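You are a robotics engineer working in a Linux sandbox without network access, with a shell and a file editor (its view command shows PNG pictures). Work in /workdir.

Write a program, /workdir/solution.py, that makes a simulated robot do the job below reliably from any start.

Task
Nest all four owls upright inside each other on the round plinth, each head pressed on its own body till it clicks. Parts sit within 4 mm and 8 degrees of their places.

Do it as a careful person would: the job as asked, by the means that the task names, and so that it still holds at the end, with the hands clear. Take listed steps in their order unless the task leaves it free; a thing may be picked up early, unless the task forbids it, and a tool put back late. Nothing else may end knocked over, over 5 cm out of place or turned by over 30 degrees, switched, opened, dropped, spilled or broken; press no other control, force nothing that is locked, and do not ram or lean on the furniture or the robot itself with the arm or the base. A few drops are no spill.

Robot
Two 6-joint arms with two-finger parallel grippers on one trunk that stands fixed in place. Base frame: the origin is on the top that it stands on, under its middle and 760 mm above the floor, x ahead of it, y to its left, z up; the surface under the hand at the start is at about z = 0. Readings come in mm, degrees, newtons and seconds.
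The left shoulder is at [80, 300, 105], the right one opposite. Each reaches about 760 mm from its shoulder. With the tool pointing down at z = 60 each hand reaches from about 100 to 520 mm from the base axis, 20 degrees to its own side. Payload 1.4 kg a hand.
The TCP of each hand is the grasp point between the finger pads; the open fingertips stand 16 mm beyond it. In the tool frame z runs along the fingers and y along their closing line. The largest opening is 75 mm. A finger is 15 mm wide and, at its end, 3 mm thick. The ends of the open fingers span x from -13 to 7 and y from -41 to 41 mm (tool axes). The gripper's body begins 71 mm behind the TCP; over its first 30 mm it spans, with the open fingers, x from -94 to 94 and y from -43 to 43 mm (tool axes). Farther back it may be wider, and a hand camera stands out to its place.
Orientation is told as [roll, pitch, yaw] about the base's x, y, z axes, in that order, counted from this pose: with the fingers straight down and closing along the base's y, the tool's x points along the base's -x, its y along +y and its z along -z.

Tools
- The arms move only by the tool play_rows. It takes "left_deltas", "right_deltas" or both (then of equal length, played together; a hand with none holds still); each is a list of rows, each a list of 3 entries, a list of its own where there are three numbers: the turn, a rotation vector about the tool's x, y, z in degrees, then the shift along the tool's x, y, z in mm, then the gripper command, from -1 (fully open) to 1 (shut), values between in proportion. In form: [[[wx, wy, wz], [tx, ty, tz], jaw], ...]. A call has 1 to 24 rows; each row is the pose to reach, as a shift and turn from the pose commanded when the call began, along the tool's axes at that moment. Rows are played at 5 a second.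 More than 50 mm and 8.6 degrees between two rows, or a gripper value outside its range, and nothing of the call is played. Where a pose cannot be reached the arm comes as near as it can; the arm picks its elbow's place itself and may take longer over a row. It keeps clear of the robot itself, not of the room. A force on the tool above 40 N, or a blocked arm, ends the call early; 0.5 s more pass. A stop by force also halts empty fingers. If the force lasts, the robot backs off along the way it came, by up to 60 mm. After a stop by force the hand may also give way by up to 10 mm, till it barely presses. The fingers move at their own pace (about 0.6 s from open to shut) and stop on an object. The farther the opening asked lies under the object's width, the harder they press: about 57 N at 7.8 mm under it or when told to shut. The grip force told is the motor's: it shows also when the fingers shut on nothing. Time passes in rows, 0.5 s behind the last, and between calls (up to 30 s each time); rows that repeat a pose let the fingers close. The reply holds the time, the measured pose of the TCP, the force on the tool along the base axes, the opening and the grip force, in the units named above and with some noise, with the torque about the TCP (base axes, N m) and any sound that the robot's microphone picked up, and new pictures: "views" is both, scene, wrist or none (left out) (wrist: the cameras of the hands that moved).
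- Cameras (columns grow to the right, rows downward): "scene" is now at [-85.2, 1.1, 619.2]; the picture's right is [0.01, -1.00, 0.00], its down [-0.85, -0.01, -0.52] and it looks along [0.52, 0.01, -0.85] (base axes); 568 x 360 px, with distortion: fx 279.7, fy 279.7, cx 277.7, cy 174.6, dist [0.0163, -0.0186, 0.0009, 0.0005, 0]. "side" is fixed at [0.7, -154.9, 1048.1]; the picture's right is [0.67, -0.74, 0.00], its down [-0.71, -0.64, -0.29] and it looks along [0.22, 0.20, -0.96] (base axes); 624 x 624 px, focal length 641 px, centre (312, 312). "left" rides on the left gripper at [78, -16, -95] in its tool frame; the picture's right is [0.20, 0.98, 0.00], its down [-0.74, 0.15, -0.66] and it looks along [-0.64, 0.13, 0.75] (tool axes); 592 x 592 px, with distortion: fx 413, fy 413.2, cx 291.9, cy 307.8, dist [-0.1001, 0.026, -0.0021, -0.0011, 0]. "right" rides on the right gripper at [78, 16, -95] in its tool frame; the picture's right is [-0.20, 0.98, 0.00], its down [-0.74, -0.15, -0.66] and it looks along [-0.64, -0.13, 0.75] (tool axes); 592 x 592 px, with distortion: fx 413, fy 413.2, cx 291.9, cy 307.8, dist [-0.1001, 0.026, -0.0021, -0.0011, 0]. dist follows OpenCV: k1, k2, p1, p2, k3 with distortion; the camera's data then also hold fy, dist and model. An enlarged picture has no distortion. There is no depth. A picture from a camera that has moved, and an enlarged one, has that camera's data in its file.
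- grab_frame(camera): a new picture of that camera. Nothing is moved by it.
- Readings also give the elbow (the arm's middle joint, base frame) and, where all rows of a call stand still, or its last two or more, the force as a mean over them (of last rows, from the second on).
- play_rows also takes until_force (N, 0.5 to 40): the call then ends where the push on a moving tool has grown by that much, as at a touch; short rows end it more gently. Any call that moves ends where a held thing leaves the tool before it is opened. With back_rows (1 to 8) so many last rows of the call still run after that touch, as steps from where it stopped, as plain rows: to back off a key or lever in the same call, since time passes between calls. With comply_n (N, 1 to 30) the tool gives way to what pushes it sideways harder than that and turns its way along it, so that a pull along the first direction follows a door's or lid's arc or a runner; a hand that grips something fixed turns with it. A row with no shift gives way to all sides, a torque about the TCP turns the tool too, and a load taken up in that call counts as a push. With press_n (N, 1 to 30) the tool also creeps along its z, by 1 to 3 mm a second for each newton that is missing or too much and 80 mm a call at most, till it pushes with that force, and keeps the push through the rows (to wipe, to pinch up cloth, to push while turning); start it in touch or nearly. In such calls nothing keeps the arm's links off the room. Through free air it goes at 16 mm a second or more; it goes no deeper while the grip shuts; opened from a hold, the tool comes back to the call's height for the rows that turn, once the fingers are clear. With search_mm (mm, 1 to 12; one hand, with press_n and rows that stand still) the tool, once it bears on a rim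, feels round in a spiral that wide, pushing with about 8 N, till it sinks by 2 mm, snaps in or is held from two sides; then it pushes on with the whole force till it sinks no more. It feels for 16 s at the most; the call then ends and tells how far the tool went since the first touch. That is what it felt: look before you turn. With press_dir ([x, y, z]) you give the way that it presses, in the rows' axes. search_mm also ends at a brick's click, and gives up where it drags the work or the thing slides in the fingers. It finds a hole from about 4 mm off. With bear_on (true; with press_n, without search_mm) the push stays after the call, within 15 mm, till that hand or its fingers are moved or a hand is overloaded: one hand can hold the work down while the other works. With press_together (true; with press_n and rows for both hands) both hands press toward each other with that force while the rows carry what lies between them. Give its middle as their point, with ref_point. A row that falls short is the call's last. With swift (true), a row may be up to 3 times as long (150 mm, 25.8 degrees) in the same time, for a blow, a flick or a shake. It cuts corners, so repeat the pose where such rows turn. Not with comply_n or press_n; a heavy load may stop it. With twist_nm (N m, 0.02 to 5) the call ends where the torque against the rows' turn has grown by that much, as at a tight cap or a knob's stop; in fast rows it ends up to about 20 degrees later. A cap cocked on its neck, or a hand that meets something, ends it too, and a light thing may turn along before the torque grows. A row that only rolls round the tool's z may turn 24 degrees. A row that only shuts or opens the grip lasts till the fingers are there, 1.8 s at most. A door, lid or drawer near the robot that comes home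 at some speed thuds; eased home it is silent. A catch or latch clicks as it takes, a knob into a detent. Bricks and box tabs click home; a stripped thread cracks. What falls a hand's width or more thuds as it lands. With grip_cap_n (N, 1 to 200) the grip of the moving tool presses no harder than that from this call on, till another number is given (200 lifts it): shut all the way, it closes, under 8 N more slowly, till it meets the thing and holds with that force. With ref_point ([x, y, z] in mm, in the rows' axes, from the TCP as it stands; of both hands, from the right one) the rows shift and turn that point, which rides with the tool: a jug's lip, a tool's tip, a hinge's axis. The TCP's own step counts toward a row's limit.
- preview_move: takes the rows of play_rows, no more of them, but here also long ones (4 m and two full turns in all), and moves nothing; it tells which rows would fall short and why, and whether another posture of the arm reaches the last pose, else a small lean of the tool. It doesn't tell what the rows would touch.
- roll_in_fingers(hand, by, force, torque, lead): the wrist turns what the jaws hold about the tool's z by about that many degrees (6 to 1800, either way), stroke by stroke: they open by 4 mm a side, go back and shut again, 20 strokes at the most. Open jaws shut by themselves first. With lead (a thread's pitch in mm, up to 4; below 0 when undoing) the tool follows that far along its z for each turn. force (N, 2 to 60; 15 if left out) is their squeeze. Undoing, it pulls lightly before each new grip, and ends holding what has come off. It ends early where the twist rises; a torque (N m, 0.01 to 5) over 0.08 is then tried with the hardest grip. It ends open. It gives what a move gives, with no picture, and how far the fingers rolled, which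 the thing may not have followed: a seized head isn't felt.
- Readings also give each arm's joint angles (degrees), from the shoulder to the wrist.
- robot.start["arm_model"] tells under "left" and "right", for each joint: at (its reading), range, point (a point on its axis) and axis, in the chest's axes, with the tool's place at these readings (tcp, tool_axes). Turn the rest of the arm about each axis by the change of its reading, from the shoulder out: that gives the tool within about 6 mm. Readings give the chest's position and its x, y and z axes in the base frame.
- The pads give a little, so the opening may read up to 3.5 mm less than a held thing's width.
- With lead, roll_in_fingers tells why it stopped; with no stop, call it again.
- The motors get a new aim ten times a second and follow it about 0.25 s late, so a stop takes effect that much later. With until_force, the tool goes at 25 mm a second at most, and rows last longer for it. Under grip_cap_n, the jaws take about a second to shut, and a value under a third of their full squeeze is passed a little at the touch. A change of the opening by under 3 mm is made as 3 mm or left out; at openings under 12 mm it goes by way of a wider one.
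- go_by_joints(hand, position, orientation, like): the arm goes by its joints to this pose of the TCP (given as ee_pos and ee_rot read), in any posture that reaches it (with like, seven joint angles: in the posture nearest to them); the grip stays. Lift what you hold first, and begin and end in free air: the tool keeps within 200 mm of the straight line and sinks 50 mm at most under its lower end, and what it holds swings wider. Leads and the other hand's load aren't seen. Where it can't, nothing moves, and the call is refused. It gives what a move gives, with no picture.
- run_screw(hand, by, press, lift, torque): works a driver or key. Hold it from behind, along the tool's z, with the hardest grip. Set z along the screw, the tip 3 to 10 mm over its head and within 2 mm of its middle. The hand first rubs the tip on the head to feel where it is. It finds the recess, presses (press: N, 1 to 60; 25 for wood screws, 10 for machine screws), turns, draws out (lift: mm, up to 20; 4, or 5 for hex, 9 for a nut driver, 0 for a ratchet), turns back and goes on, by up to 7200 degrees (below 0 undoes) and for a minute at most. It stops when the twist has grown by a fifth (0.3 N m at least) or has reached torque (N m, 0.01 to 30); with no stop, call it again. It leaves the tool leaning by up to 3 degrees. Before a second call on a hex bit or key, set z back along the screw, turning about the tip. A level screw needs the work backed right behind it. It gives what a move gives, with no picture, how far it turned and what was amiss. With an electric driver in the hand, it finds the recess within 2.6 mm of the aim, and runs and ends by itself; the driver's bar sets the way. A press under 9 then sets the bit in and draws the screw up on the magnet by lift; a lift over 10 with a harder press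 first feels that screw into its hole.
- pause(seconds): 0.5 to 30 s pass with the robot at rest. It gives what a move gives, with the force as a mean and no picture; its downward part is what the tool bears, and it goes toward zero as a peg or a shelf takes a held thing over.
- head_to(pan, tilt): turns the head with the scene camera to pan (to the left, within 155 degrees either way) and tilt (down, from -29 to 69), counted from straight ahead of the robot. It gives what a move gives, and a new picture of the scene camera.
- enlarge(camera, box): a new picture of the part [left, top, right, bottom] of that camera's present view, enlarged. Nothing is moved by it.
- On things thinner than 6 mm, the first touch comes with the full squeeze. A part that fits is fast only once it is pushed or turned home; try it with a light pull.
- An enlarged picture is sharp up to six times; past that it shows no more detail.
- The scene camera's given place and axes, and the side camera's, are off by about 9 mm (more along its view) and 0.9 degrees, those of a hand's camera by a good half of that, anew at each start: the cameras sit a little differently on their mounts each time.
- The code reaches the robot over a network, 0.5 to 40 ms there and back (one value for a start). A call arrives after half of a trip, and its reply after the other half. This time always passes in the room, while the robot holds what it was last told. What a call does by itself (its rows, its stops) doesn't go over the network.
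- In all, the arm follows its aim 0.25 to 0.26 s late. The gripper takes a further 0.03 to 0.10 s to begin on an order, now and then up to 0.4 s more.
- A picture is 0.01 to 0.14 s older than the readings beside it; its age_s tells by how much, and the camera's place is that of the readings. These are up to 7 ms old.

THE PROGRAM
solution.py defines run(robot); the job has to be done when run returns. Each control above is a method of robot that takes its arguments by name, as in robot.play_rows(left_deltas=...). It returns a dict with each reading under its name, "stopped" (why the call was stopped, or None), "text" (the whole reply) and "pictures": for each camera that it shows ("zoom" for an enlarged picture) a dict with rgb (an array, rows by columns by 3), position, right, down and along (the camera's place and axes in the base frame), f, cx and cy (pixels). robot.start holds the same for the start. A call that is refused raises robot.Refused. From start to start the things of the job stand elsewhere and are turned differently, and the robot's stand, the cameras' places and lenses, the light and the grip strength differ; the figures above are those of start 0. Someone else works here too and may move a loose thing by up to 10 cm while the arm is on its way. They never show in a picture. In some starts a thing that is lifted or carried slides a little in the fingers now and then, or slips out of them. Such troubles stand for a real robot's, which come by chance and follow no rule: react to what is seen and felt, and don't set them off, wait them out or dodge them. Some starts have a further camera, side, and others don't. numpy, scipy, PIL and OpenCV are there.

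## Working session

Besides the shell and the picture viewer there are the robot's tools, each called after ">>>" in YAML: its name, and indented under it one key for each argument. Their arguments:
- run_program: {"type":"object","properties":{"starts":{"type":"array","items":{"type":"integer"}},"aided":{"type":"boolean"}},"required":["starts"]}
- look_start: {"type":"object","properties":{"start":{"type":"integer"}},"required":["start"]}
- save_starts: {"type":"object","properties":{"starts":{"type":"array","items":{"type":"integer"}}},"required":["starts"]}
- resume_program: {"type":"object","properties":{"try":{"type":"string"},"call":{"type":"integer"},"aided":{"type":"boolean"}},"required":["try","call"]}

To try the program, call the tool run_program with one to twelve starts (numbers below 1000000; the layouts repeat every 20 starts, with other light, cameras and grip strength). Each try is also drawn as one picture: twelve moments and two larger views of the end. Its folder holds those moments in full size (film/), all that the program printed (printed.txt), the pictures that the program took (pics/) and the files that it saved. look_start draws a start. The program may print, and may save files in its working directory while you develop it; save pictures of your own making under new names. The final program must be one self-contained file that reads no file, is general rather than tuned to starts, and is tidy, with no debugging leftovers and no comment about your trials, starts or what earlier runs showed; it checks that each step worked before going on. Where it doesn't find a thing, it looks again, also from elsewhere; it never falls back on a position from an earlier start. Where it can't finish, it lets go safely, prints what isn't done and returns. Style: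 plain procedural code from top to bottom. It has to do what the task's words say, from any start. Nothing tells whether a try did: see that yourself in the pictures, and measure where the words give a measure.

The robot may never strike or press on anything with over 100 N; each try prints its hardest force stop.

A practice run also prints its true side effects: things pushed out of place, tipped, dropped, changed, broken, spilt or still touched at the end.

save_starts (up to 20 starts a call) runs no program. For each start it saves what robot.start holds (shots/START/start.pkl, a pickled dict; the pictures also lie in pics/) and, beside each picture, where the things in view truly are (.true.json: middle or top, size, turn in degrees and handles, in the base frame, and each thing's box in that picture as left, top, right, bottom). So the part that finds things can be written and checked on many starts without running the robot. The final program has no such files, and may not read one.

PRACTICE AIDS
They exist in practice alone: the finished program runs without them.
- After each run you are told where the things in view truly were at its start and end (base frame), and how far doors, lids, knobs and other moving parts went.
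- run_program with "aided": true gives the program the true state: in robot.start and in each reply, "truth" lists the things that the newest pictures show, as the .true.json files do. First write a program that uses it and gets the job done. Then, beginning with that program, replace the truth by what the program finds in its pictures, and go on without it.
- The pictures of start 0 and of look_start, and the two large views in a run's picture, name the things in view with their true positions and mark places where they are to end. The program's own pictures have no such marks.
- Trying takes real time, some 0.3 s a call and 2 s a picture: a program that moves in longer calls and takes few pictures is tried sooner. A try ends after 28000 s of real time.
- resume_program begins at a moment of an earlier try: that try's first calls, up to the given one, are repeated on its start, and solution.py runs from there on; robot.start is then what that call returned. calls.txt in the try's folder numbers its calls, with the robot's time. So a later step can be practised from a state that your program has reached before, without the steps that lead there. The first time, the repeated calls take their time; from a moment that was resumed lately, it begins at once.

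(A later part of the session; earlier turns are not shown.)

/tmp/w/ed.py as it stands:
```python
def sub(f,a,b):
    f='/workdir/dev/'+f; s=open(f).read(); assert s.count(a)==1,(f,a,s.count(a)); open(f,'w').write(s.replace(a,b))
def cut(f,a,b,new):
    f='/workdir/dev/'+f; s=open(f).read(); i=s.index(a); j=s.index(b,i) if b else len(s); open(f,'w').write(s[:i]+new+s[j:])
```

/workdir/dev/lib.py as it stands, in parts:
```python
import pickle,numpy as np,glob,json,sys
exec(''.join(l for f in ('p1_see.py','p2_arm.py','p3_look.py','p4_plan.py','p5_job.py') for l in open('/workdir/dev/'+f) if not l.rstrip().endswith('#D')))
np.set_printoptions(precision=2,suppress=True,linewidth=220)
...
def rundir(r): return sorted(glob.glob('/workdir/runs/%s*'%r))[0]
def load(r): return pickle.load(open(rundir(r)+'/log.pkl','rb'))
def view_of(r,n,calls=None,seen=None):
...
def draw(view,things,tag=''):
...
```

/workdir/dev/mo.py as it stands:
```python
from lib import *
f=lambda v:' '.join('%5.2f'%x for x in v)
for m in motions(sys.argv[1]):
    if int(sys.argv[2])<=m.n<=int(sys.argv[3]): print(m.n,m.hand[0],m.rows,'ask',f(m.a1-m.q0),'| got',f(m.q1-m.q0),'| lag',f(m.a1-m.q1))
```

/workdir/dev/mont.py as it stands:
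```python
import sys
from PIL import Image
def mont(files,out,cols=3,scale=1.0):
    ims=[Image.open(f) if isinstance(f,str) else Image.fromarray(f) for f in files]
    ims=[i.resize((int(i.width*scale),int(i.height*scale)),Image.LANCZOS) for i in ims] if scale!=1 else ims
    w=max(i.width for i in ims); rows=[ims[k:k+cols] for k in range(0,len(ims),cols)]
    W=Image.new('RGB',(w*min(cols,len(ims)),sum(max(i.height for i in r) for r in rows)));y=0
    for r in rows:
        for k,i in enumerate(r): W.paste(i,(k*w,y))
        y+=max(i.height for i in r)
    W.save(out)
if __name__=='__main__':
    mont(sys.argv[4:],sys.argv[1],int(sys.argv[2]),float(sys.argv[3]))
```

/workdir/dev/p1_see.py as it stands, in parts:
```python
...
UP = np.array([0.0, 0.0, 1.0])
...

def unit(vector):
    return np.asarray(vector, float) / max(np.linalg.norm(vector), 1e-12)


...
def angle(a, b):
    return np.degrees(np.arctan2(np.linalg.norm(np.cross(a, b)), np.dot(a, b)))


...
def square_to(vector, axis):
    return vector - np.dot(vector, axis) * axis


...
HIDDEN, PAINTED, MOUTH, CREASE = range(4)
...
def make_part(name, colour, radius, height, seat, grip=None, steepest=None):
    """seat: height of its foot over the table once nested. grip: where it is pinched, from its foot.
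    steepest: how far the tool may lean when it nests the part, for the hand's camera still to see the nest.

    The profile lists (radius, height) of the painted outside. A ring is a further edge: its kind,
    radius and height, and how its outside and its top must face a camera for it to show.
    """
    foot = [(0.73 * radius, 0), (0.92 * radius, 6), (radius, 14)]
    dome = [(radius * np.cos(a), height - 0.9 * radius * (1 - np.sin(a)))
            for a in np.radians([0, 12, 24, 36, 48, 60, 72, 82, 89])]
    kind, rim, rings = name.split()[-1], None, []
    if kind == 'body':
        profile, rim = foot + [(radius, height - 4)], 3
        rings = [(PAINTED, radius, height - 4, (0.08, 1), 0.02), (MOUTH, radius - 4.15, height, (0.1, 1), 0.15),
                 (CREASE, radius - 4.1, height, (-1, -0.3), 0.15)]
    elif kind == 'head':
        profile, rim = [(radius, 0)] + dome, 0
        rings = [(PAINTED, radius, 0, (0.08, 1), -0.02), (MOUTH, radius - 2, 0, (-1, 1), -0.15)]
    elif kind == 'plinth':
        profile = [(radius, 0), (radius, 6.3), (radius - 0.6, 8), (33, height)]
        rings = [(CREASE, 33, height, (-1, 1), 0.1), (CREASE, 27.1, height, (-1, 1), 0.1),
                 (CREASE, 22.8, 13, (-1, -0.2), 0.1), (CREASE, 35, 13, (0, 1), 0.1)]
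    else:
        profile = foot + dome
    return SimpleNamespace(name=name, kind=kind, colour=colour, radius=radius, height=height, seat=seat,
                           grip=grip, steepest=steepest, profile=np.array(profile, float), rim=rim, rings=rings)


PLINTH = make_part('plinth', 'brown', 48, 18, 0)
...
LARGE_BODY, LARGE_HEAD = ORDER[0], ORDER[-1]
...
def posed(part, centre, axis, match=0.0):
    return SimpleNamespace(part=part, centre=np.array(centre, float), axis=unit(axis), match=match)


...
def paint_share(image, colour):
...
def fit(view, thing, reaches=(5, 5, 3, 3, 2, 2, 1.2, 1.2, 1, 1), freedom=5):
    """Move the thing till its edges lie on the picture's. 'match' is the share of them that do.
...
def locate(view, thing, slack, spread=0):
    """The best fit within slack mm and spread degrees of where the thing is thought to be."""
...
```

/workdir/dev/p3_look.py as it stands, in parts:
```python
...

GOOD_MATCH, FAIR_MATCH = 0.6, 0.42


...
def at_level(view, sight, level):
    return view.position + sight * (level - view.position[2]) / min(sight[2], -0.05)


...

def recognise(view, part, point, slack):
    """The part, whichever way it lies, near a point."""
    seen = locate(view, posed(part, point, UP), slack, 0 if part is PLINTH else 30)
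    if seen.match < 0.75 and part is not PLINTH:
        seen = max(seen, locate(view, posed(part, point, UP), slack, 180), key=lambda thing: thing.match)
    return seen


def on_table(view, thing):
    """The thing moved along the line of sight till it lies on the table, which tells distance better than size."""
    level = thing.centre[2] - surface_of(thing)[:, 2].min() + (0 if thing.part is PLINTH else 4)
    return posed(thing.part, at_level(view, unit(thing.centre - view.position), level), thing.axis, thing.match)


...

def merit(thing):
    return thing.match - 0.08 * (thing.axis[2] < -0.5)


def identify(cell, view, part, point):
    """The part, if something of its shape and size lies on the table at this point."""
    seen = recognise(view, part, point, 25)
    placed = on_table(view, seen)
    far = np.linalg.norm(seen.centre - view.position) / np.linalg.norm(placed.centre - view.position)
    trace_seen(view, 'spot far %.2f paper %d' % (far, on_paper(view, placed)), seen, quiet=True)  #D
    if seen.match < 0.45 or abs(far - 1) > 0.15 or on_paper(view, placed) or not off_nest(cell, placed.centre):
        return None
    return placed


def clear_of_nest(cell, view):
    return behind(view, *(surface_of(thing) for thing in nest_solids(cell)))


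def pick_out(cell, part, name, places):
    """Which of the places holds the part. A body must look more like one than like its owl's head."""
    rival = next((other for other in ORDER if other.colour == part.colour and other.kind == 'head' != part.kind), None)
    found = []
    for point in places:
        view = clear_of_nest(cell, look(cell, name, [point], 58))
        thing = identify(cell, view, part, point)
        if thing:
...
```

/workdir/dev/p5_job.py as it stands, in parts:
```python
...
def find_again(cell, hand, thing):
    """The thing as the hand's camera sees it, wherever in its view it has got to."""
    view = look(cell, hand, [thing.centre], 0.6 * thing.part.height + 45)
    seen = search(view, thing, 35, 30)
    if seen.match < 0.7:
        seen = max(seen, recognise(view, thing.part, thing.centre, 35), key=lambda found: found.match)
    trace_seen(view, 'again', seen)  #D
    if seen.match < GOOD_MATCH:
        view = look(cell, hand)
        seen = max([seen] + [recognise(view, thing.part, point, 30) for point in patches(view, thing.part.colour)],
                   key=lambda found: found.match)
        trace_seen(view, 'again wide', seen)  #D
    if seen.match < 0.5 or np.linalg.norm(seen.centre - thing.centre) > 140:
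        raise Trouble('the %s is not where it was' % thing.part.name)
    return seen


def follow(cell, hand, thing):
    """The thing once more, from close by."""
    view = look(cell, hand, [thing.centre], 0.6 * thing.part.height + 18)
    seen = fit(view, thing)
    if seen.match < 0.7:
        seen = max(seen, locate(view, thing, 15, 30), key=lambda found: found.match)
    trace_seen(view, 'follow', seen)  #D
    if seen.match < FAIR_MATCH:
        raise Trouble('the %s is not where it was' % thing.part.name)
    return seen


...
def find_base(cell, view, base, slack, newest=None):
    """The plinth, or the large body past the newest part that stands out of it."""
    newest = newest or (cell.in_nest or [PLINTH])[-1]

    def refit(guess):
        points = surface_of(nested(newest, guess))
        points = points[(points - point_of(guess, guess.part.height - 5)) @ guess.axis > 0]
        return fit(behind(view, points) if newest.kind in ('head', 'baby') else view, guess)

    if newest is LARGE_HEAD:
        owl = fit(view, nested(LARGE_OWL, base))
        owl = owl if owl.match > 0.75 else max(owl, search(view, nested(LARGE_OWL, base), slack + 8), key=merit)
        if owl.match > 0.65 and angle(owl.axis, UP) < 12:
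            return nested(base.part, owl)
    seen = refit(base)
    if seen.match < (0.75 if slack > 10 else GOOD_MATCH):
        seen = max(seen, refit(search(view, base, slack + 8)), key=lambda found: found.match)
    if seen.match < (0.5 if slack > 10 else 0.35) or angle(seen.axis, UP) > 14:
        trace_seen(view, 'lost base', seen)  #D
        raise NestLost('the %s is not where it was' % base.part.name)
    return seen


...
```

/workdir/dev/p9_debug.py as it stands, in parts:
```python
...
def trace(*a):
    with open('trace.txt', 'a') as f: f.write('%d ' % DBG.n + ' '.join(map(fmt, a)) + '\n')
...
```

>>> run_program:
  starts: [16,12]
  aided: true

```text
start 16: the program ran to its end; ended at 110 s after 118 calls; force stops 0; side effects: none; picture: runs/020_start16/film.png
truly, at the start (base frame, mm): large owl body middle [257.0, -140.0, 32.0], turned -77.0 degrees; medium owl body middle [274.0, 33.0, 28.0], turned -46.0 degrees; small owl body middle [408.0, -88.0, 18.0], turned -81.0 degrees; baby owl middle [261.0, -41.0, 30.0], turned 175.0 degrees; large owl head middle [212.0, 440.0, 35.0], turned -86.0 degrees; medium owl head middle [223.0, 287.0, 30.0], turned -86.0 degrees; small owl head middle [218.0, 359.0, 25.0], turned -86.0 degrees; poetry book middle [350.0, -360.0, 33.0], turned 85.0 degrees; travel book middle [350.0, -360.0, 12.0], turned 98.0 degrees; sugar bowl lid middle [530.0, 230.0, 76.0], turned 90.0 degrees; sugar bowl middle [530.0, 230.0, 33.0], turned 90.0 degrees; owl plinth middle [300.0, 160.0, 9.0], turned -90.0 degrees; owl head board middle [217.0, 365.0, 4.0], turned -86.0 degrees; teapot lid middle [599.0, 433.0, 129.0], turned 110.0 degrees; teapot middle [600.0, 430.0, 59.0], turned 110.0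 degrees; milk jug middle [445.0, 555.0, 50.0], turned -170.0 degrees
truly, at the end (base frame, mm): large owl body middle [257.0, -140.0, 32.0], turned -77.0 degrees; medium owl body middle [274.0, 33.0, 28.0], turned -46.0 degrees; small owl body middle [408.0, -88.0, 18.0], turned -81.0 degrees; baby owl middle [261.0, -41.0, 30.0], turned 175.0 degrees; large owl head middle [212.0, 440.0, 35.0], turned -86.0 degrees; medium owl head middle [223.0, 287.0, 30.0], turned -86.0 degrees; small owl head middle [218.0, 359.0, 25.0], turned -86.0 degrees; poetry book middle [350.0, -360.0, 33.0], turned 85.0 degrees; owl head board middle [217.0, 365.0, 4.0], turned -86.0 degrees; travel book middle [350.0, -360.0, 12.0], turned 98.0 degrees; owl plinth middle [300.0, 160.0, 9.0], turned -90.0 degrees; sugar bowl lid middle [530.0, 230.0, 76.0], turned 90.0 degrees; owl body board middle [304.0, -60.0, 4.0], turned -103.0 degrees; sugar bowl middle [530.0, 230.0, 33.0], turned 90.0 degrees; milk jug middle [445.0, 555.0, 50.0], turned -170.0 degrees; teapot lid middle [599.0, 433.0, 129.0], turned 110.0 degrees
lean 42 true lean 42 q [ 83. -10. 145.   9. 114.  30.] pinch z 12.3 tips 5.2 palm 6.2 spec [137.74 137.41  18.51] F [-2.8 -3.1  7.2] lever [ 4.38 19.65 -3.89] room 21
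lean 50 true lean 51 q [ 85. -14. 154.  -6. 117.  25.] pinch z 12.8 tips 5.3 palm -14.4 spec [139.68 137.99  -1.33] F [-2.6 -3.8  7.9] lever [ 5.26 13.09 -6.16] room 23
lean 58 true lean 58 q [ 90. -17. 158.  -9. 127.  28.] pinch z 25.5 tips 18.2 palm -15.9 spec [150.32 149.76  -3.99] F [-0.1 -3.   5.9] lever [ 104.8     4.26 -167.68] room 22
-36 a pose is out of reach
-44 none
-52 none

start 12: the program ran to its end; ended at 173 s after 175 calls; force stops 0; side effects: none; picture: runs/020_start12/film.png
truly, at the start (base frame, mm): large owl body middle [226.0, -429.0, 32.0], turned 106.0 degrees; medium owl body middle [189.0, -302.0, 28.0], turned -106.0 degrees; small owl body middle [279.0, -304.0, 24.0], turned 3.0 degrees; baby owl middle [208.0, -205.0, 12.0], turned 0.0 degrees; large owl head middle [218.0, 168.0, 32.0], turned -132.0 degrees; medium owl head middle [192.0, -46.0, 30.0], turned 21.0 degrees; small owl head middle [153.0, 49.0, 25.0], turned 116.0 degrees; milk jug middle [395.0, 255.0, 50.0], turned -170.0 degrees; leaflet middle [578.0, -351.0, 133.0], turned -94.0 degrees; owl body board middle [257.0, -336.0, 4.0], turned -83.0 degrees; teapot lid middle [549.0, 133.0, 129.0], turned 110.0 degrees; kettle middle [457.0, 403.0, 114.0], turned 165.0 degrees; teapot middle [550.0, 130.0, 59.0], turned 110.0 degrees; kettle lid middle [484.0, 396.0, 215.0], turned to -0.0 degrees (shut 0.0, open 82.0); kettle base middle [487.0, 395.0, 12.0], turned 165.0 degrees; owl plinth middle [250.0, -140.0, 9.0], turned -90.0 degrees
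truly, at the end (base frame, mm): large owl body middle [226.0, -429.0, 32.0], turned 106.0 degrees; medium owl body middle [189.0, -302.0, 28.0], turned -106.0 degrees; small owl body middle [279.0, -304.0, 24.0], turned 3.0 degrees; baby owl middle [208.0, -205.0, 12.0], turned 0.0 degrees; large owl head middle [218.0, 168.0, 32.0], turned -132.0 degrees; medium owl head middle [192.0, -46.0, 30.0], turned 21.0 degrees; small owl head middle [153.0, 49.0, 25.0], turned 116.0 degrees; water jug middle [240.0, 470.0, 105.0], turned 110.0 degrees; owl body board middle [257.0, -336.0, 4.0], turned -83.0 degrees; kettle lid middle [484.0, 396.0, 215.0], turned to -0.0 degrees (shut 0.0, open 82.0); milk jug middle [395.0, 255.0, 50.0], turned -170.0 degrees; owl plinth middle [250.0, -140.0, 9.0], turned -90.0 degrees; kettle middle [457.0, 403.0, 114.0], turned 165.0 degrees; owl head board middle [187.0, 65.0, 4.0], turned -90.0 degrees; leaflet middle [578.0, -351.0, 133.0], turned -94.0 degrees; kettle base middle [487.0, 395.0, 12.0], turned 165.0 degrees
truly, parts that move: kettle lid turns from 0 (shut) to 82 (open) degrees: -0 at the start, -0 to -0 on the way, -0 at the end
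lean 42 true lean 42 q [ 43.  27.  98.  39.  50. -67.] pinch z 15.1 tips 7.9 palm 8.5 spec [139.91 140.91  20.84] F [ 1.2 -1.3  6.5] lever [ 12.7   -7.05 -11.49] room -3
lean 50 true lean 50 q [ 40.  27. 101.  35.  43. -68.] pinch z 16.4 tips 9.1 palm -6.3 spec [142.14 143.02   5.96] F [-0.6 -0.9  5.2] lever [ 11.72  -6.26 -13.63] room 6
lean 58 true lean 58 q [ 37.  27. 104.  31.  34. -69.] pinch z 21.2 tips 13.9 palm -19.4 spec [145.59 146.23  -7.59] F [ 0.1 -0.4  5.2] lever [  97.69   16.02 -154.17] room 1
lean -44 true lean 44 q [ 33.  32. 104.  37.  47. 100.] pinch z 23.3 tips 16.1 palm 7.4 spec [ 18.37  17.4  154.96] F [-0.1 -1.5  5.5] lever [-69.56  25.85 -65.84] room 3
lean -52 true lean 52 q [ 32.  32. 105.  35.  39.  99.] pinch z 38.7 tips 29.9 palm 5.7 spec [ 16.58  15.46 169.59] F [-1.5 -2.8  6.4] lever [-59.17   6.06 -74.28] room 6
```

```bash
cd /workdir; cat runs/020_start*/printed.txt
```

```text
lean 42 true lean 42 q [ 43.  27.  98.  39.  50. -67.] pinch z 15.1 tips 7.9 palm 8.5 spec [139.91 140.91  20.84] F [ 1.2 -1.3  6.5] lever [ 12.7   -7.05 -11.49] room -3
lean 50 true lean 50 q [ 40.  27. 101.  35.  43. -68.] pinch z 16.4 tips 9.1 palm -6.3 spec [142.14 143.02   5.96] F [-0.6 -0.9  5.2] lever [ 11.72  -6.26 -13.63] room 6
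lean 58 true lean 58 q [ 37.  27. 104.  31.  34. -69.] pinch z 21.2 tips 13.9 palm -19.4 spec [145.59 146.23  -7.59] F [ 0.1 -0.4  5.2] lever [  97.69   16.02 -154.17] room 1
lean -44 true lean 44 q [ 33.  32. 104.  37.  47. 100.] pinch z 23.3 tips 16.1 palm 7.4 spec [ 18.37  17.4  154.96] F [-0.1 -1.5  5.5] lever [-69.56  25.85 -65.84] room 3
lean -52 true lean 52 q [ 32.  32. 105.  35.  39.  99.] pinch z 38.7 tips 29.9 palm 5.7 spec [ 16.58  15.46 169.59] F [-1.5 -2.8  6.4] lever [-59.17   6.06 -74.28] room 6
lean 42 true lean 42 q [ 83. -10. 145.   9. 114.  30.] pinch z 12.3 tips 5.2 palm 6.2 spec [137.74 137.41  18.51] F [-2.8 -3.1  7.2] lever [ 4.38 19.65 -3.89] room 21
lean 50 true lean 51 q [ 85. -14. 154.  -6. 117.  25.] pinch z 12.8 tips 5.3 palm -14.4 spec [139.68 137.99  -1.33] F [-2.6 -3.8  7.9] lever [ 5.26 13.09 -6.16] room 23
lean 58 true lean 58 q [ 90. -17. 158.  -9. 127.  28.] pinch z 25.5 tips 18.2 palm -15.9 spec [150.32 149.76  -3.99] F [-0.1 -3.   5.9] lever [ 104.8     4.26 -167.68] room 22
-36 a pose is out of reach
-44 none
-52 none
```

```bash
cd /workdir; awk '/===== baby/{p=1} p' runs/017_start9/trace.txt | grep -v 'lead\|thing plinth' | cut -c1-215 | head -70
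```

```text
156 ===== baby 119.80
164    spot far 1.03 paper 0 baby [407.4 -231.1 10.4] [0.21 0.32 0.93] m 0.87
164   thing baby [393.0 -225.0 28.0] tilt 22 m 0.87 true [410.0, -222.0, 12.0] 93
166 grip right cost -0.5 lean 18 q [20.0 27.0 90.0 62.0 101.0 -10.0] [47.0 9.0 105.0 48.0 91.0 2.0] stopover None
168    again baby [391.0 -266.4 -12.4] [0.06 0.62 0.79] m 0.09
169    again wide baby [391.0 -266.4 -12.4] [0.06 0.62 0.79] m 0.09
169 TROUBLE the baby is not where it was
177    spot far 1.03 paper 0 baby [407.2 -231.0 10.6] [0.21 0.32 0.93] m 0.86
177   thing baby [393.0 -225.0 28.0] tilt 22 m 0.86 true [410.0, -222.0, 12.0] 93
179 grip right cost -0.5 lean 18 q [20.0 27.0 90.0 63.0 101.0 -10.0] [47.0 9.0 105.0 48.0 91.0 2.0] stopover None
181    again baby [380.6 -270.5 25.4] [0.16 0.45 0.88] m 0.09
182    again wide baby [417.0 -88.5 3.3] [0.76 -0.52 0.39] m 0.75
182 TROUBLE the baby is not where it was
190    spot far 1.03 paper 0 baby [421.6 -70.9 9.8] [0.10 -0.18 0.98] m 0.83
190   thing baby [407.0 -69.0 27.0] tilt 12 m 0.83 true [423.0, -62.0, 12.0] 93
192 grip right cost -0.0 lean 18 q [29.0 26.0 91.0 46.0 83.0 16.0] [47.0 9.0 105.0 48.0 91.0 2.0] stopover None
194    again baby [420.7 -61.9 3.7] [0.54 -0.53 0.66] m 0.71
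196 grip right cost 4.0 lean 44 q [24.0 38.0 80.0 57.0 82.0 62.0] [46.0 -7.0 136.0 7.0 91.0 1.0] stopover None
198    again baby [421.6 -66.6 5.5] [0.88 -0.26 0.39] m 0.75
200 grip right cost 6.4 lean 54 q [21.0 49.0 64.0 68.0 67.0 26.0] [46.0 -12.0 147.0 -9.0 90.0 0.0] stopover None
202    again baby [421.2 -63.6 11.4] [0.94 -0.31 -0.12] m 0.89
204 grip right cost 32.8 lean 90 q [23.0 42.0 73.0 61.0 76.0 43.0] [72.0 -10.0 140.0 39.0 99.0 -56.0] stopover [190.4 -102.9 12.5] [-0.60 0.80 0.00]
206    again baby [420.3 -63.4 10.2] [0.94 -0.32 -0.08] m 0.92
209    follow baby [422.9 -63.7 10.2] [0.94 -0.32 -0.10] m 0.88
214    follow baby [422.3 -62.6 11.7] [0.94 -0.31 -0.12] m 0.82
217 pinch miss [-0.46 0.57 -0.85]
220    follow baby [419.0 -71.5 93.9] [0.92 -0.33 -0.22] m 0.63
220 held [-1.8 -0.4 14.8] [-1.00 -0.04 0.08] open 23.80
222 TEXT ['stopped in row 3 (right hand): the held thing left the tool; the commanded pose is now the measured one']
222 TROUBLE the right arm stopped: stopped in row 3 (right hand): the held thing left the tool; the commanded pose is now the measured one
232    spot far 1.02 paper 0 baby [111.7 -81.7 7.5] [0.26 -0.88 0.40] m 0.93
232   thing baby [108.0 -80.0 21.0] tilt 66 m 0.93 true [102.0, -79.0, 12.0] 93
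234 grip right cost 10.1 lean -26 q [67.0 -38.0 157.0 26.0 69.0 -38.0] [71.0 20.0 111.0 71.0 104.0 -31.0] stopover [189.5 -122.8 22.0] [0.00 0.00 1.00]
236    again baby [98.6 -87.5 4.5] [0.37 -0.93 -0.05] m 0.85
238 grip right cost 12.0 lean -54 q [64.0 -33.0 158.0 26.0 63.0 -41.0] [87.0 20.0 121.0 68.0 119.0 -41.0] stopover [180.6 -130.3 22.0] [0.00 0.00 1.00]
240    again baby [100.1 -87.3 5.7] [0.36 -0.93 -0.07] m 0.91
243    follow baby [102.1 -86.8 6.8] [0.36 -0.93 -0.05] m 0.93
247    follow baby [103.2 -84.8 6.6] [0.36 -0.93 -0.07] m 0.65
250 pinch miss [0.28 0.16 0.29]
253    follow baby [103.8 -78.6 94.1] [0.06 -0.97 0.25] m 0.65
253 held [-5.9 -3.6 22.4] [0.58 0.28 -0.76] open 23.20
254 TEXT ['heard: thud']
255 TEXT ['stopped in row 1 (right hand): the held thing left the tool; the commanded pose is now the measured one']
255 TROUBLE the right arm stopped: stopped in row 1 (right hand): the held thing left the tool; the commanded pose is now the measured one
265    spot far 1.03 paper 0 baby [195.2 -138.3 8.1] [0.25 -0.62 0.74] m 0.92
265   thing baby [187.0 -134.0 26.0] tilt 42 m 0.92 true [192.0, -128.0, 12.0] 93
267 grip right cost 1.7 lean 26 q [21.0 -32.0 155.0 33.0 64.0 44.0] [46.0 2.0 113.0 38.0 90.0 1.0] stopover None
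269    again baby [188.3 -124.6 10.3] [0.55 -0.84 -0.03] m 0.81
271 grip right cost 8.2 lean 54 q [16.0 16.0 131.0 59.0 59.0 69.0] [48.0 -14.0 146.0 -7.0 92.0 2.0] stopover None
273    again baby [188.2 -128.1 15.7] [0.57 -0.82 -0.08] m 0.90
275 grip right cost 8.3 lean 54 q [11.0 8.0 140.0 49.0 52.0 59.0] [47.0 -15.0 146.0 -5.0 92.0 1.0] stopover None
277    again baby [189.2 -127.6 12.3] [0.57 -0.82 -0.05] m 0.92
280    follow baby [191.0 -127.0 14.1] [0.58 -0.81 -0.03] m 0.97
284    follow baby [192.8 -126.7 13.3] [0.58 -0.82 -0.06] m 0.87
294 pinch miss [-12.9 -3.0 -38.3]
295 TROUBLE the fingers did not close on the baby
```

```bash
cd /workdir/dev; R=../runs/017_start9; python mont.py /tmp/w/m.png 4 0.5 $R/v164.jpg $R/v190.jpg $R/v194.jpg $R/v198.jpg $R/v220.jpg $R/v232.jpg $R/v247.jpg $R/v253.jpg $R/v265.jpg $R/v277.jpg $R/v284.jpg $R/v182.jpg; python mo.py 017_start9 281 296
```

```text
281 r 1 ask  1.15  1.30  1.11 -3.32  1.67  1.35 | got  1.22  0.80  0.94 -3.17  1.15  1.52 | lag -0.08  0.51  0.17 -0.15  0.52 -0.17
282 r 1 ask -0.15  1.01  0.33 -0.29  1.04 -0.34 | got -0.00  0.58  0.27 -0.27  0.51 -0.03 | lag -0.15  0.43  0.06 -0.02  0.53 -0.30
283 r 2 ask  0.06  3.75  2.33 -6.23 -0.02  0.03 | got  0.00  3.23  2.21 -5.79 -0.06  0.04 | lag  0.06  0.51  0.13 -0.43  0.03 -0.01
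285 r 2 ask  0.02  3.68  0.05 -2.29  0.01 -0.00 | got -0.15  1.79 -0.45 -0.71 -0.02  0.25 | lag  0.17  1.89  0.50 -1.57  0.03 -0.25
286 r 1 ask  0.07  2.76  0.20 -0.95 -0.50 -0.10 | got  0.07  1.42 -1.07  1.18  0.05  0.37 | lag -0.00  1.34  1.27 -2.14 -0.56 -0.47
287 r 1 ask -0.00  2.82  0.28 -0.87 -0.22 -0.19 | got -0.11  1.24 -1.03  1.22  0.06  0.11 | lag  0.11  1.57  1.31 -2.09 -0.28 -0.30
288 r 1 ask  0.04  3.27  0.28 -0.84 -0.60 -0.12 | got  0.00  1.65 -1.31  1.61 -0.00  0.33 | lag  0.04  1.62  1.59 -2.44 -0.60 -0.45
289 r 1 ask  0.02  3.55  0.28 -0.28 -0.67 -0.18 | got -0.14  1.16 -0.83  1.46 -0.74 -0.48 | lag  0.15  2.39  1.11 -1.74  0.07  0.30
290 r 1 ask  0.06  3.89  0.28 -1.13  0.54  0.12 | got -0.43  1.02 -1.00  1.38 -0.64 -0.80 | lag  0.49  2.87  1.28 -2.51  1.18  0.92
291 r 1 ask  0.20  5.00  0.28 -1.25  0.28  0.28 | got -0.52  1.27 -1.23  2.08 -1.08 -0.75 | lag  0.72  3.73  1.51 -3.33  1.36  1.03
292 r 1 ask  0.28  6.37  0.28 -1.60  0.71  0.28 | got -0.55  1.95 -1.79  2.87 -0.90 -0.83 | lag  0.83  4.42  2.07 -4.46  1.61  1.11
293 r 1 ask  0.28  8.04  0.28 -1.84  0.83  0.28 | got -0.85  3.00 -2.20  3.95 -1.62 -1.53 | lag  1.13  5.04  2.48 -5.79  2.45  1.81
294 r 1 ask  0.28 10.10  0.28 -2.23  1.12  0.28 | got -1.37  4.02 -3.33  5.95 -2.45 -2.31 | lag  1.65  6.09  3.61 -8.18  3.57  2.59
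295 r 1 ask  1.65  6.09  3.61 -8.18  3.57  2.59 | got  0.50  0.66 -0.40 -5.36 -3.91 -1.19 | lag  1.15  5.43  4.00 -2.82  7.48  3.78
296 r 2 ask  0.10  0.27  0.22 -0.14  0.11  0.14 | got -0.09 -0.60 -0.57  0.42 -0.94 -0.33 | lag  0.19  0.87  0.80 -0.56  1.05  0.47
```

View /tmp/w/m.png

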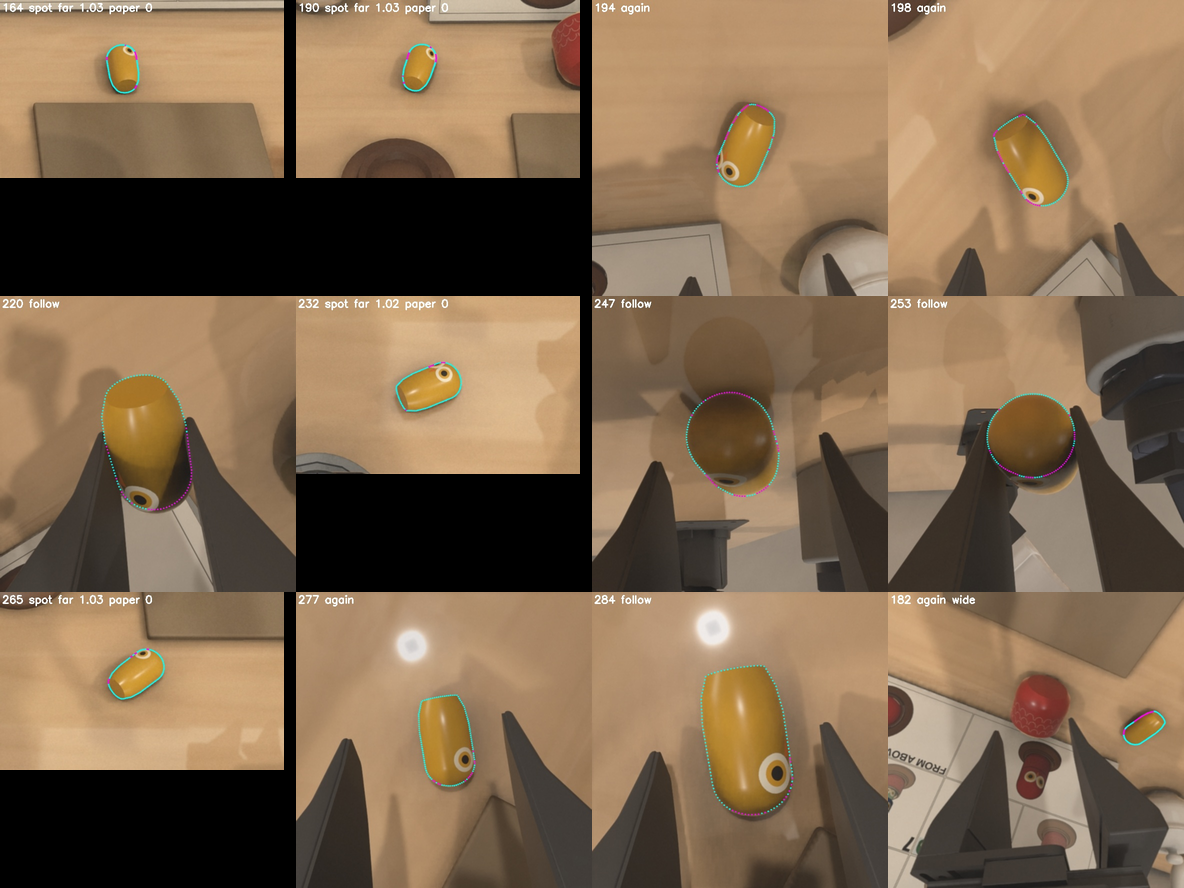

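```bash
cd /workdir/dev; cp -r /workdir/dev /tmp/w/dev_017; python - <<'E'
exec(open('/tmp/w/ed.py').read())
sub('p1_see.py','''def unit(vector):
    return np.asarray(vector, float) / max(np.linalg.norm(vector), 1e-12)
''','''def dot(a, b):
    return np.sum(a * b, -1)


def length(vector):
    return np.linalg.norm(vector, axis=-1)


def unit(vector):
    return np.asarray(vector, float) / np.maximum(length(vector), 1e-12)[..., None]
''')
sub('p1_see.py','return vector - np.dot(vector, axis) * axis','return vector - dot(vector, axis)[..., None] * axis')
sub('p1_see.py','''    kind, rim, rings = name.split()[-1], None, []
''','''    kind, rim, rings = name.split()[-1], None, [(CREASE, 0.73 * radius, 0, (0.1, 1), -0.2)]
''')
sub('p1_see.py','''        rings = [(PAINTED, radius, height - 4, (0.08, 1), 0.02), (MOUTH, radius - 4.15, height, (0.1, 1), 0.15),
                 (CREASE,''','''        rings += [(PAINTED, radius, height - 4, (0.08, 1), 0.02), (MOUTH, radius - 4.15, height, (0.1, 1), 0.15),
                  (CREASE,''')
cut('p3_look.py','def recognise(','def on_table(','''def merit(thing):
    """How well a loose thing fits its picture, less how unlikely it is to rest at its tilt."""
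    tilt = angle(thing.axis, UP)
    off = min(max(least - tilt, tilt - most, 0) for least, most in RESTING[thing.part.kind])
    return thing.match - min(0.015 * off, 0.2) - 0.06 * (tilt > 120)


def likeliest(view, thing):
    """An outline tells neither one end from the other nor whether a thing leans to the camera or away: try all."""
    sight = unit(thing.centre - view.position)
    mirrored = thing.axis - 2 * dot(thing.axis, sight) * sight
    return max([thing] + [fit(view, posed(thing.part, thing.centre, axis), (5, 3, 3, 2, 2, 1.2, 1.2, 1))
                          for axis in (mirrored, -mirrored, -thing.axis)], key=merit)


def recognise(view, part, point, slack):
    """The part, whichever way it lies, near a point."""
    seen = locate(view, posed(part, point, UP), slack, 0 if part is PLINTH else 30)
    if part is PLINTH:
        return seen
    if seen.match < 0.75 or angle(seen.axis, UP) > 9:
        seen = max(seen, locate(view, posed(part, point, UP), slack, 180), key=merit)
    return likeliest(view, seen)


''')
cut('p3_look.py','''def merit(thing):
    return thing.match - 0.08''','def identify(','')
sub('p3_look.py','''GOOD_MATCH, FAIR_MATCH = 0.6, 0.42
''','''RESTING = {'body': [(0, 100), (168, 180)], 'baby': [(0, 8), (82, 100)], 'head': [(0, 18), (78, 180)]}     # tilts
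''')
s=open('p5_job.py').read().replace('GOOD_MATCH','0.6').replace('FAIR_MATCH','0.42').replace('slack + 8), key=merit)','slack + 8), key=lambda found: found.match)'); open('p5_job.py','w').write(s)
E
cat > /tmp/w/t_rec.py <<'E'
import sys; sys.path.insert(0,'/workdir/dev')
from lib import *
import time
from mont import mont
ims=[]
for r,ns in (('017_start9',(164,190,194,198,232,265,269,236)),('017_start12',(155,191,260,265)),('017_start16',(51,65,11,56)),):
    calls,seen=load(r)
    for n in ns:
        v,th=view_of(r,n,calls,seen); t0=time.time()
        p=at_level(v,unit(th[0].centre-v.position),25)
        s=recognise(v,th[0].part,p,25)
        print(r,n,th[0].part.name,'old tilt %.0f m %.2f'%(angle(th[0].axis,UP),th[0].match),'new',s.centre,s.axis,'tilt %.0f m %.2f'%(angle(s.axis,UP),s.match),'%.1fs'%(time.time()-t0), 'head %.2f'%merit(recognise(v,LARGE_HEAD,p,25)) if r[-2:]=='16' else '')
        ims.append(draw(v,[s],str(n)))
mont(ims,'/tmp/w/m.png',4,0.45)
E
python /tmp/w/t_rec.py
```

```text
017_start9 164 baby old tilt 22 m 0.87 new [ 411.92 -232.91    5.33] [ 1.   -0.02 -0.04] tilt 92 m 0.92 1.0s 
017_start9 190 baby old tilt 12 m 0.83 new [424.61 -71.45   6.81] [ 0.95 -0.3  -0.04] tilt 92 m 0.88 0.9s 
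017_start9 194 baby old tilt 49 m 0.71 new [419.73 -63.03   6.63] [ 0.94 -0.32 -0.09] tilt 95 m 0.96 0.9s 
017_start9 198 baby old tilt 67 m 0.75 new [421.51 -66.33   8.2 ] [ 0.94 -0.33 -0.09] tilt 95 m 0.94 0.9s 
017_start9 232 baby old tilt 66 m 0.93 new [111.24 -81.65   9.11] [ 0.38 -0.92 -0.04] tilt 93 m 0.92 0.9s 
017_start9 265 baby old tilt 42 m 0.92 new [ 195.52 -138.57    7.61] [ 0.6  -0.8  -0.04] tilt 92 m 0.87 0.9s 
017_start9 269 baby old tilt 92 m 0.81 new [ 188.28 -124.56   10.25] [ 0.55 -0.84 -0.03] tilt 92 m 0.81 0.9s 
017_start9 236 baby old tilt 93 m 0.85 new [ 98.64 -87.44   4.48] [ 0.36 -0.93 -0.05] tilt 93 m 0.85 1.0s 
017_start12 155 baby old tilt 91 m 0.97 new [ 198.36 -184.48   17.67] [ 0.02  1.   -0.02] tilt 91 m 0.97 0.9s 
017_start12 191 baby old tilt 91 m 0.93 new [274.66  19.9   22.28] [-0.62  0.78 -0.02] tilt 91 m 0.93 0.9s 
017_start12 260 baby old tilt 145 m 0.82 new [ 156.36 -228.4    15.29] [-0.62  0.78 -0.09] tilt 95 m 0.80 0.9s 
017_start12 265 baby old tilt 88 m 0.83 new [ 136.09 -219.75    6.71] [-0.59  0.8   0.09] tilt 85 m 0.84 1.0s 
017_start16 51 large body old tilt 175 m 0.75 new [ 210.84 -212.19   12.91] [-0.03  0.01 -1.  ] tilt 178 m 0.79 1.2s head 0.75
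017_start16 65 large body old tilt 176 m 0.71 new [ 212.9  -217.29   13.94] [-0.03  0.01 -1.  ] tilt 178 m 0.73 1.1s head 0.75
017_start16 11 large body old tilt 179 m 0.71 new [202.44 435.29  20.48] [-0.01 -0.02 -1.  ] tilt 179 m 0.60 1.1s head 0.75
017_start16 56 large body old tilt 178 m 0.86 new [ 209.77 -214.19   22.89] [-0.56  0.33  0.76] tilt 40 m 0.68 1.1s head 0.68
```

View /tmp/w/m.png

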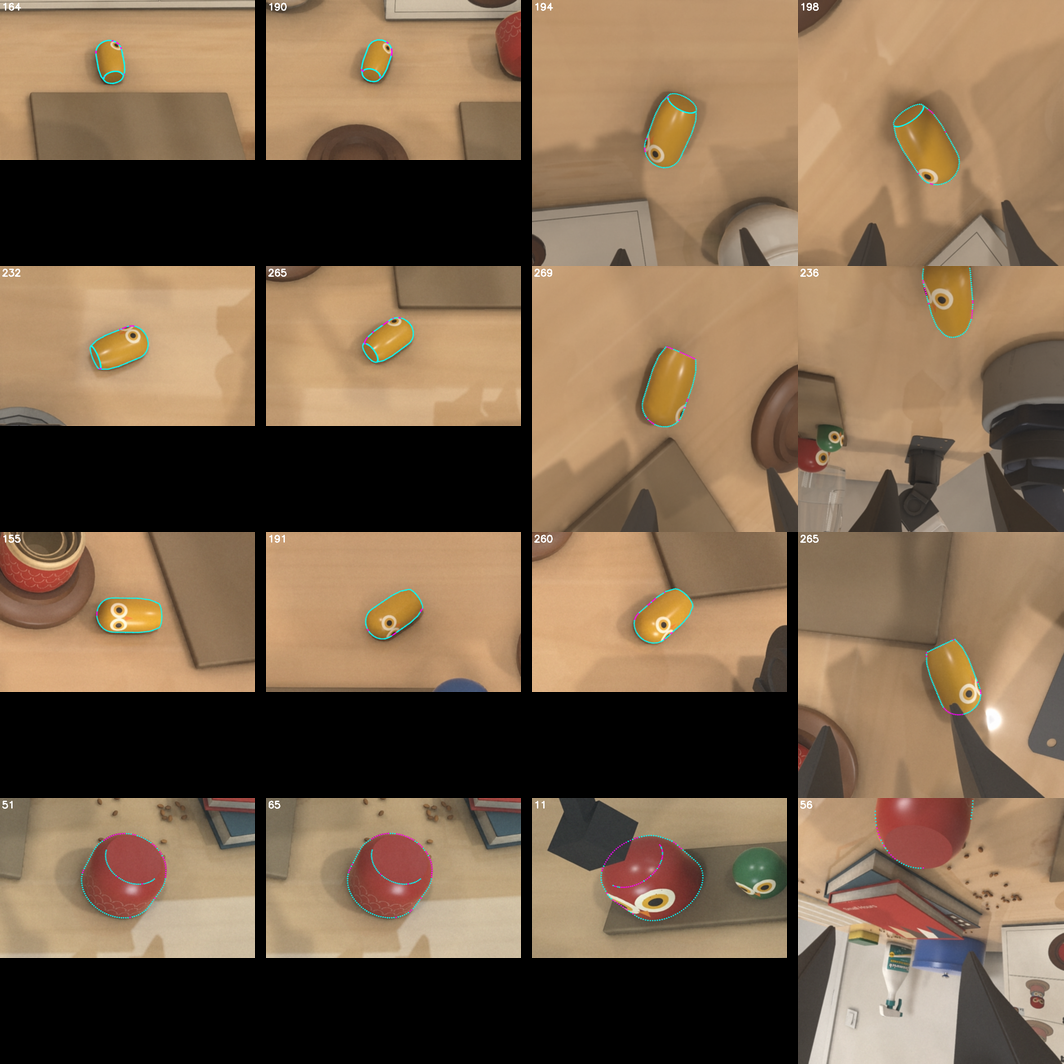

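```bash
cd /workdir/dev; python - <<'E'
from lib import *
from mont import mont
calls,seen=load('017_start9'); ims=[]
for n in (168,169,247):
    v,th=view_of('017_start9',n,calls,seen)
    print(v.table)
    ims+=[draw(v,[],str(n))]
for n in (168,169,247):
    v,th=view_of('017_start9',n,calls,seen)
    ims+=[np.uint8(255*np.dstack([paint_share(v.image,'yellow')]*3))]
mont(ims,'/tmp/w/m.png',3,0.55)
E
```

```text
(np.float32(0.21139383), np.float32(0.28259516))
(np.float32(0.21139383), np.float32(0.28259516))
(np.float32(0.21139383), np.float32(0.28259516))
```

View /tmp/w/m.png

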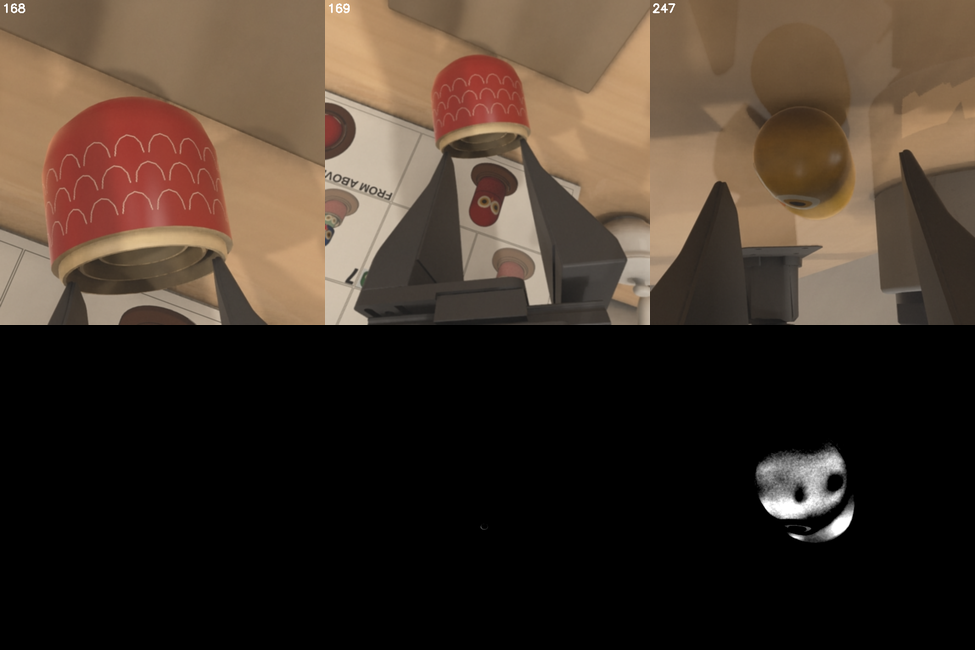

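```bash
cd /workdir; awk '/===== small body/{p=1} /===== baby/{p=0} p' runs/017_start9/trace.txt | grep -v 'lead\|thing plinth' | cut -c1-215; cd dev; python - <<'E'
from lib import *
calls,seen=load('017_start9')
for n in range(148,168):
    name,k,rep=calls[n]
    if 'right_opening' in rep: print(n,name,rep['right_ee_pos'],rep['right_opening'],rep['right_grasp_force'],rep['right_wrist_force'],k.get('right_deltas',[[0,0,0]])[-1][2])
E
R=../runs/017_start9; python mont.py /tmp/w/m.png 3 0.55 $(ls $R/v14*.jpg $R/v15*.jpg | tail -6)
```

```text
114 ===== small body 88.70
122    spot far 1.00 paper 0 small body [326.9 -241.8 22.7] [-0.00 0.01 1.00] m 0.89
122   thing small body [329.0 -243.0 20.0] tilt 0 m 0.89 true [330.0, -234.0, 24.0] 0
124 grip right cost -0.8 lean 18 q [12.0 -4.0 128.0 38.0 90.0 -3.0] [47.0 9.0 104.0 48.0 91.0 2.0] stopover None
126    again small body [326.7 -232.9 18.9] [0.03 -0.01 1.00] m 0.93
129    follow small body [327.7 -233.3 19.3] [0.03 -0.01 1.00] m 0.93
134    follow small body [328.2 -234.7 20.1] [0.02 -0.01 1.00] m 0.88
135 pinch miss [0.5 -0.1 1.5]
138    follow small body [328.0 -235.6 109.3] [0.03 -0.01 1.00] m 0.81
138 held [0.7 0.1 15.4] [-0.28 -0.01 -0.96] open 34.60
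142    nest foot 91.1 off [-29.3 -12.1] tilt 1.6 m 0.81 0.90 base [298.7 -46.7 32.2] [0.04 0.00]
144    nest foot 91.4 off [-0.2 1.7] tilt 6.7 m 0.82 0.93 base [299.6 -46.2 32.5] [0.04 0.00]
145 steer to 64 by [0.3 -1.6 -27.4] miss [0.1 0.3 -1.2]
146    nest foot 65.2 off [-0.23 -0.38] tilt 2.5 m 0.84 0.94 base [300.6 -46.4 32.8] [0.04 0.00]
150 steer to 49.21 by [0.3 0.4 -15.9] miss [0.8 0.4 1.8]
151    nest foot 46.8 off [0.38 -0.91] tilt 0.7 m 0.80 0.87 base [300.2 -45.8 33.4] [0.04 0.00]
156    inspect seated 1 foot 21.0 off [-0.05 -0.58] tilt 0.0 m 0.56 0.82 base [297.8 -47.0 83.5] [0.06 0.05]
156    play medium body [0.60 0.11 -0.04] 0.74
156    play small body [-0.5 -1.1 0.1] 0.75
148 play_rows [301.0, -47.5, 74.6] 34.6 27.4 [0.4, -0.1, 0.3] 1.0
149 play_rows [299.0, -48.8, 74.2] 34.6 27.6 [-0.5, 0.3, -0.3] 1.0
150 play_rows [299.5, -48.7, 74.2] 34.6 27.1 [0.6, -0.5, 0.8] 1.0
152 play_rows [299.4, -47.9, 74.2] 34.6 27.4 [1.0, -0.2, -0.2] 1.0
153 play_rows [299.6, -47.8, 74.2] 42.8 0.0 [0.4, 0.6, 0.9] -0.19999999999999996
154 play_rows [299.5, -48.9, 112.3] 42.8 0.0 [1.2, 0.4, -0.8] -0.19999999999999996
155 play_rows [299.9, -45.5, 123.0] 42.8 0.1 [-1.5, -2.6, -2.6] -0.19999999999999996
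157 play_rows [296.9, -48.6, 164.0] 42.8 0.0 [0.3, 0.1, -0.9] -0.19999999999999996
158 play_rows [249.2, -297.2, 259.0] 43.0 0.1 [-0.3, 0.5, 0.2] -0.19999999999999996
159 go_by_joints [249.7, -300.0, 257.7] 43.0 0.1 [0.2, 2.4, -1.9] 0
160 head_to [249.4, -300.4, 258.0] 43.0 0.1 [-0.2, 0.6, -1.5] 0
167 play_rows [392.4, -213.8, 127.0] 43.6 0.0 [-2.9, -0.8, -2.8] -0.2533333333333334
```

View /tmp/w/m.png

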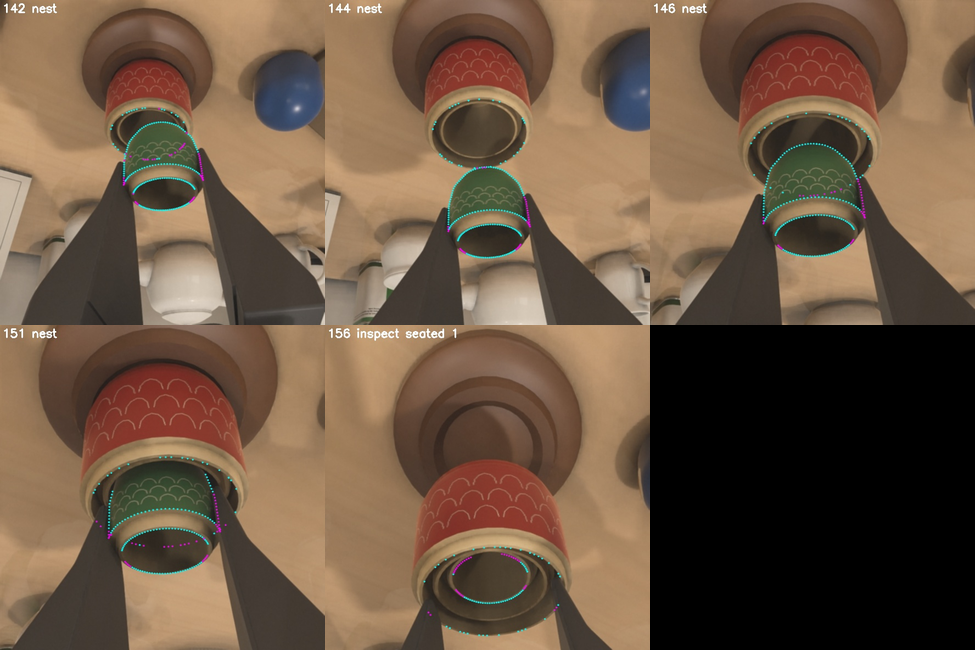

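```bash
cd /workdir/dev; python - <<'E'
from lib import *
F=[]
for r in ('017_start2','017_start10','017_start8','016_start1','016_start3','014_start5','014_start0','019','018'):
    calls,_=load(r); tr=open(rundir(r)+'/trace.txt').read().split('\n')
    press={int(l.split()[0]) for l in tr if ' press ' in l}
    f=[]
    for n,(name,k,rep) in enumerate(calls):
        if name=='play_rows' and n not in press and not isinstance(rep,str):
            h='left' if 'left_deltas' in k else 'right'; f.append((np.linalg.norm(rep[h+'_wrist_force']),n))
    a=np.array([x for x,_ in f]); print(r,len(a),np.percentile(a,[50,90,97]),[(round(x,1),n) for x,n in sorted(f)[::-1][:8]])
E
```

```text
017_start2 327 [1.51 3.17 4.07] [(np.float64(8.1), 501), (np.float64(5.1), 480), (np.float64(4.7), 533), (np.float64(4.5), 481), (np.float64(4.4), 328), (np.float64(4.3), 233), (np.float64(4.2), 487), (np.float64(4.2), 548)]
017_start10 328 [1.51 3.11 4.67] [(np.float64(10.6), 140), (np.float64(7.2), 492), (np.float64(6.4), 484), (np.float64(5.9), 466), (np.float64(5.8), 461), (np.float64(5.6), 459), (np.float64(5.0), 498), (np.float64(4.9), 300)]
017_start8 49 [1.62 3.42 5.05] [(np.float64(6.7), 129), (np.float64(5.9), 97), (np.float64(4.0), 136), (np.float64(3.8), 51), (np.float64(3.6), 130), (np.float64(3.4), 131), (np.float64(3.3), 138), (np.float64(3.2), 134)]
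016_start1 252 [1.64 3.41 4.18] [(np.float64(6.2), 13), (np.float64(4.9), 334), (np.float64(4.8), 255), (np.float64(4.6), 303), (np.float64(4.4), 297), (np.float64(4.3), 348), (np.float64(4.2), 312), (np.float64(4.2), 16)]
016_start3 326 [1.56 3.43 4.56] [(np.float64(7.5), 177), (np.float64(7.2), 211), (np.float64(7.1), 210), (np.float64(6.2), 208), (np.float64(6.2), 212), (np.float64(5.4), 209), (np.float64(5.1), 277), (np.float64(5.0), 143)]
014_start5 282 [1.42 2.69 3.69] [(np.float64(4.8), 395), (np.float64(4.4), 322), (np.float64(4.3), 271), (np.float64(4.0), 426), (np.float64(4.0), 228), (np.float64(3.9), 258), (np.float64(3.9), 39), (np.float64(3.9), 286)]
014_start0 265 [1.43 2.86 3.62] [(np.float64(4.7), 315), (np.float64(4.3), 240), (np.float64(4.0), 210), (np.float64(3.9), 406), (np.float64(3.8), 23), (np.float64(3.8), 238), (np.float64(3.7), 412), (np.float64(3.6), 243)]
019 43 [1.93 5.73 7.13] [(np.float64(7.6), 55), (np.float64(7.2), 31), (np.float64(6.8), 35), (np.float64(5.8), 45), (np.float64(5.8), 60), (np.float64(5.6), 47), (np.float64(5.6), 56), (np.float64(5.5), 48)]
018 55 [2.13 5.54 6.85] [(np.float64(8.0), 56), (np.float64(7.2), 36), (np.float64(6.6), 62), (np.float64(5.9), 49), (np.float64(5.8), 34), (np.float64(5.6), 69), (np.float64(5.4), 77), (np.float64(4.9), 76)]
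```

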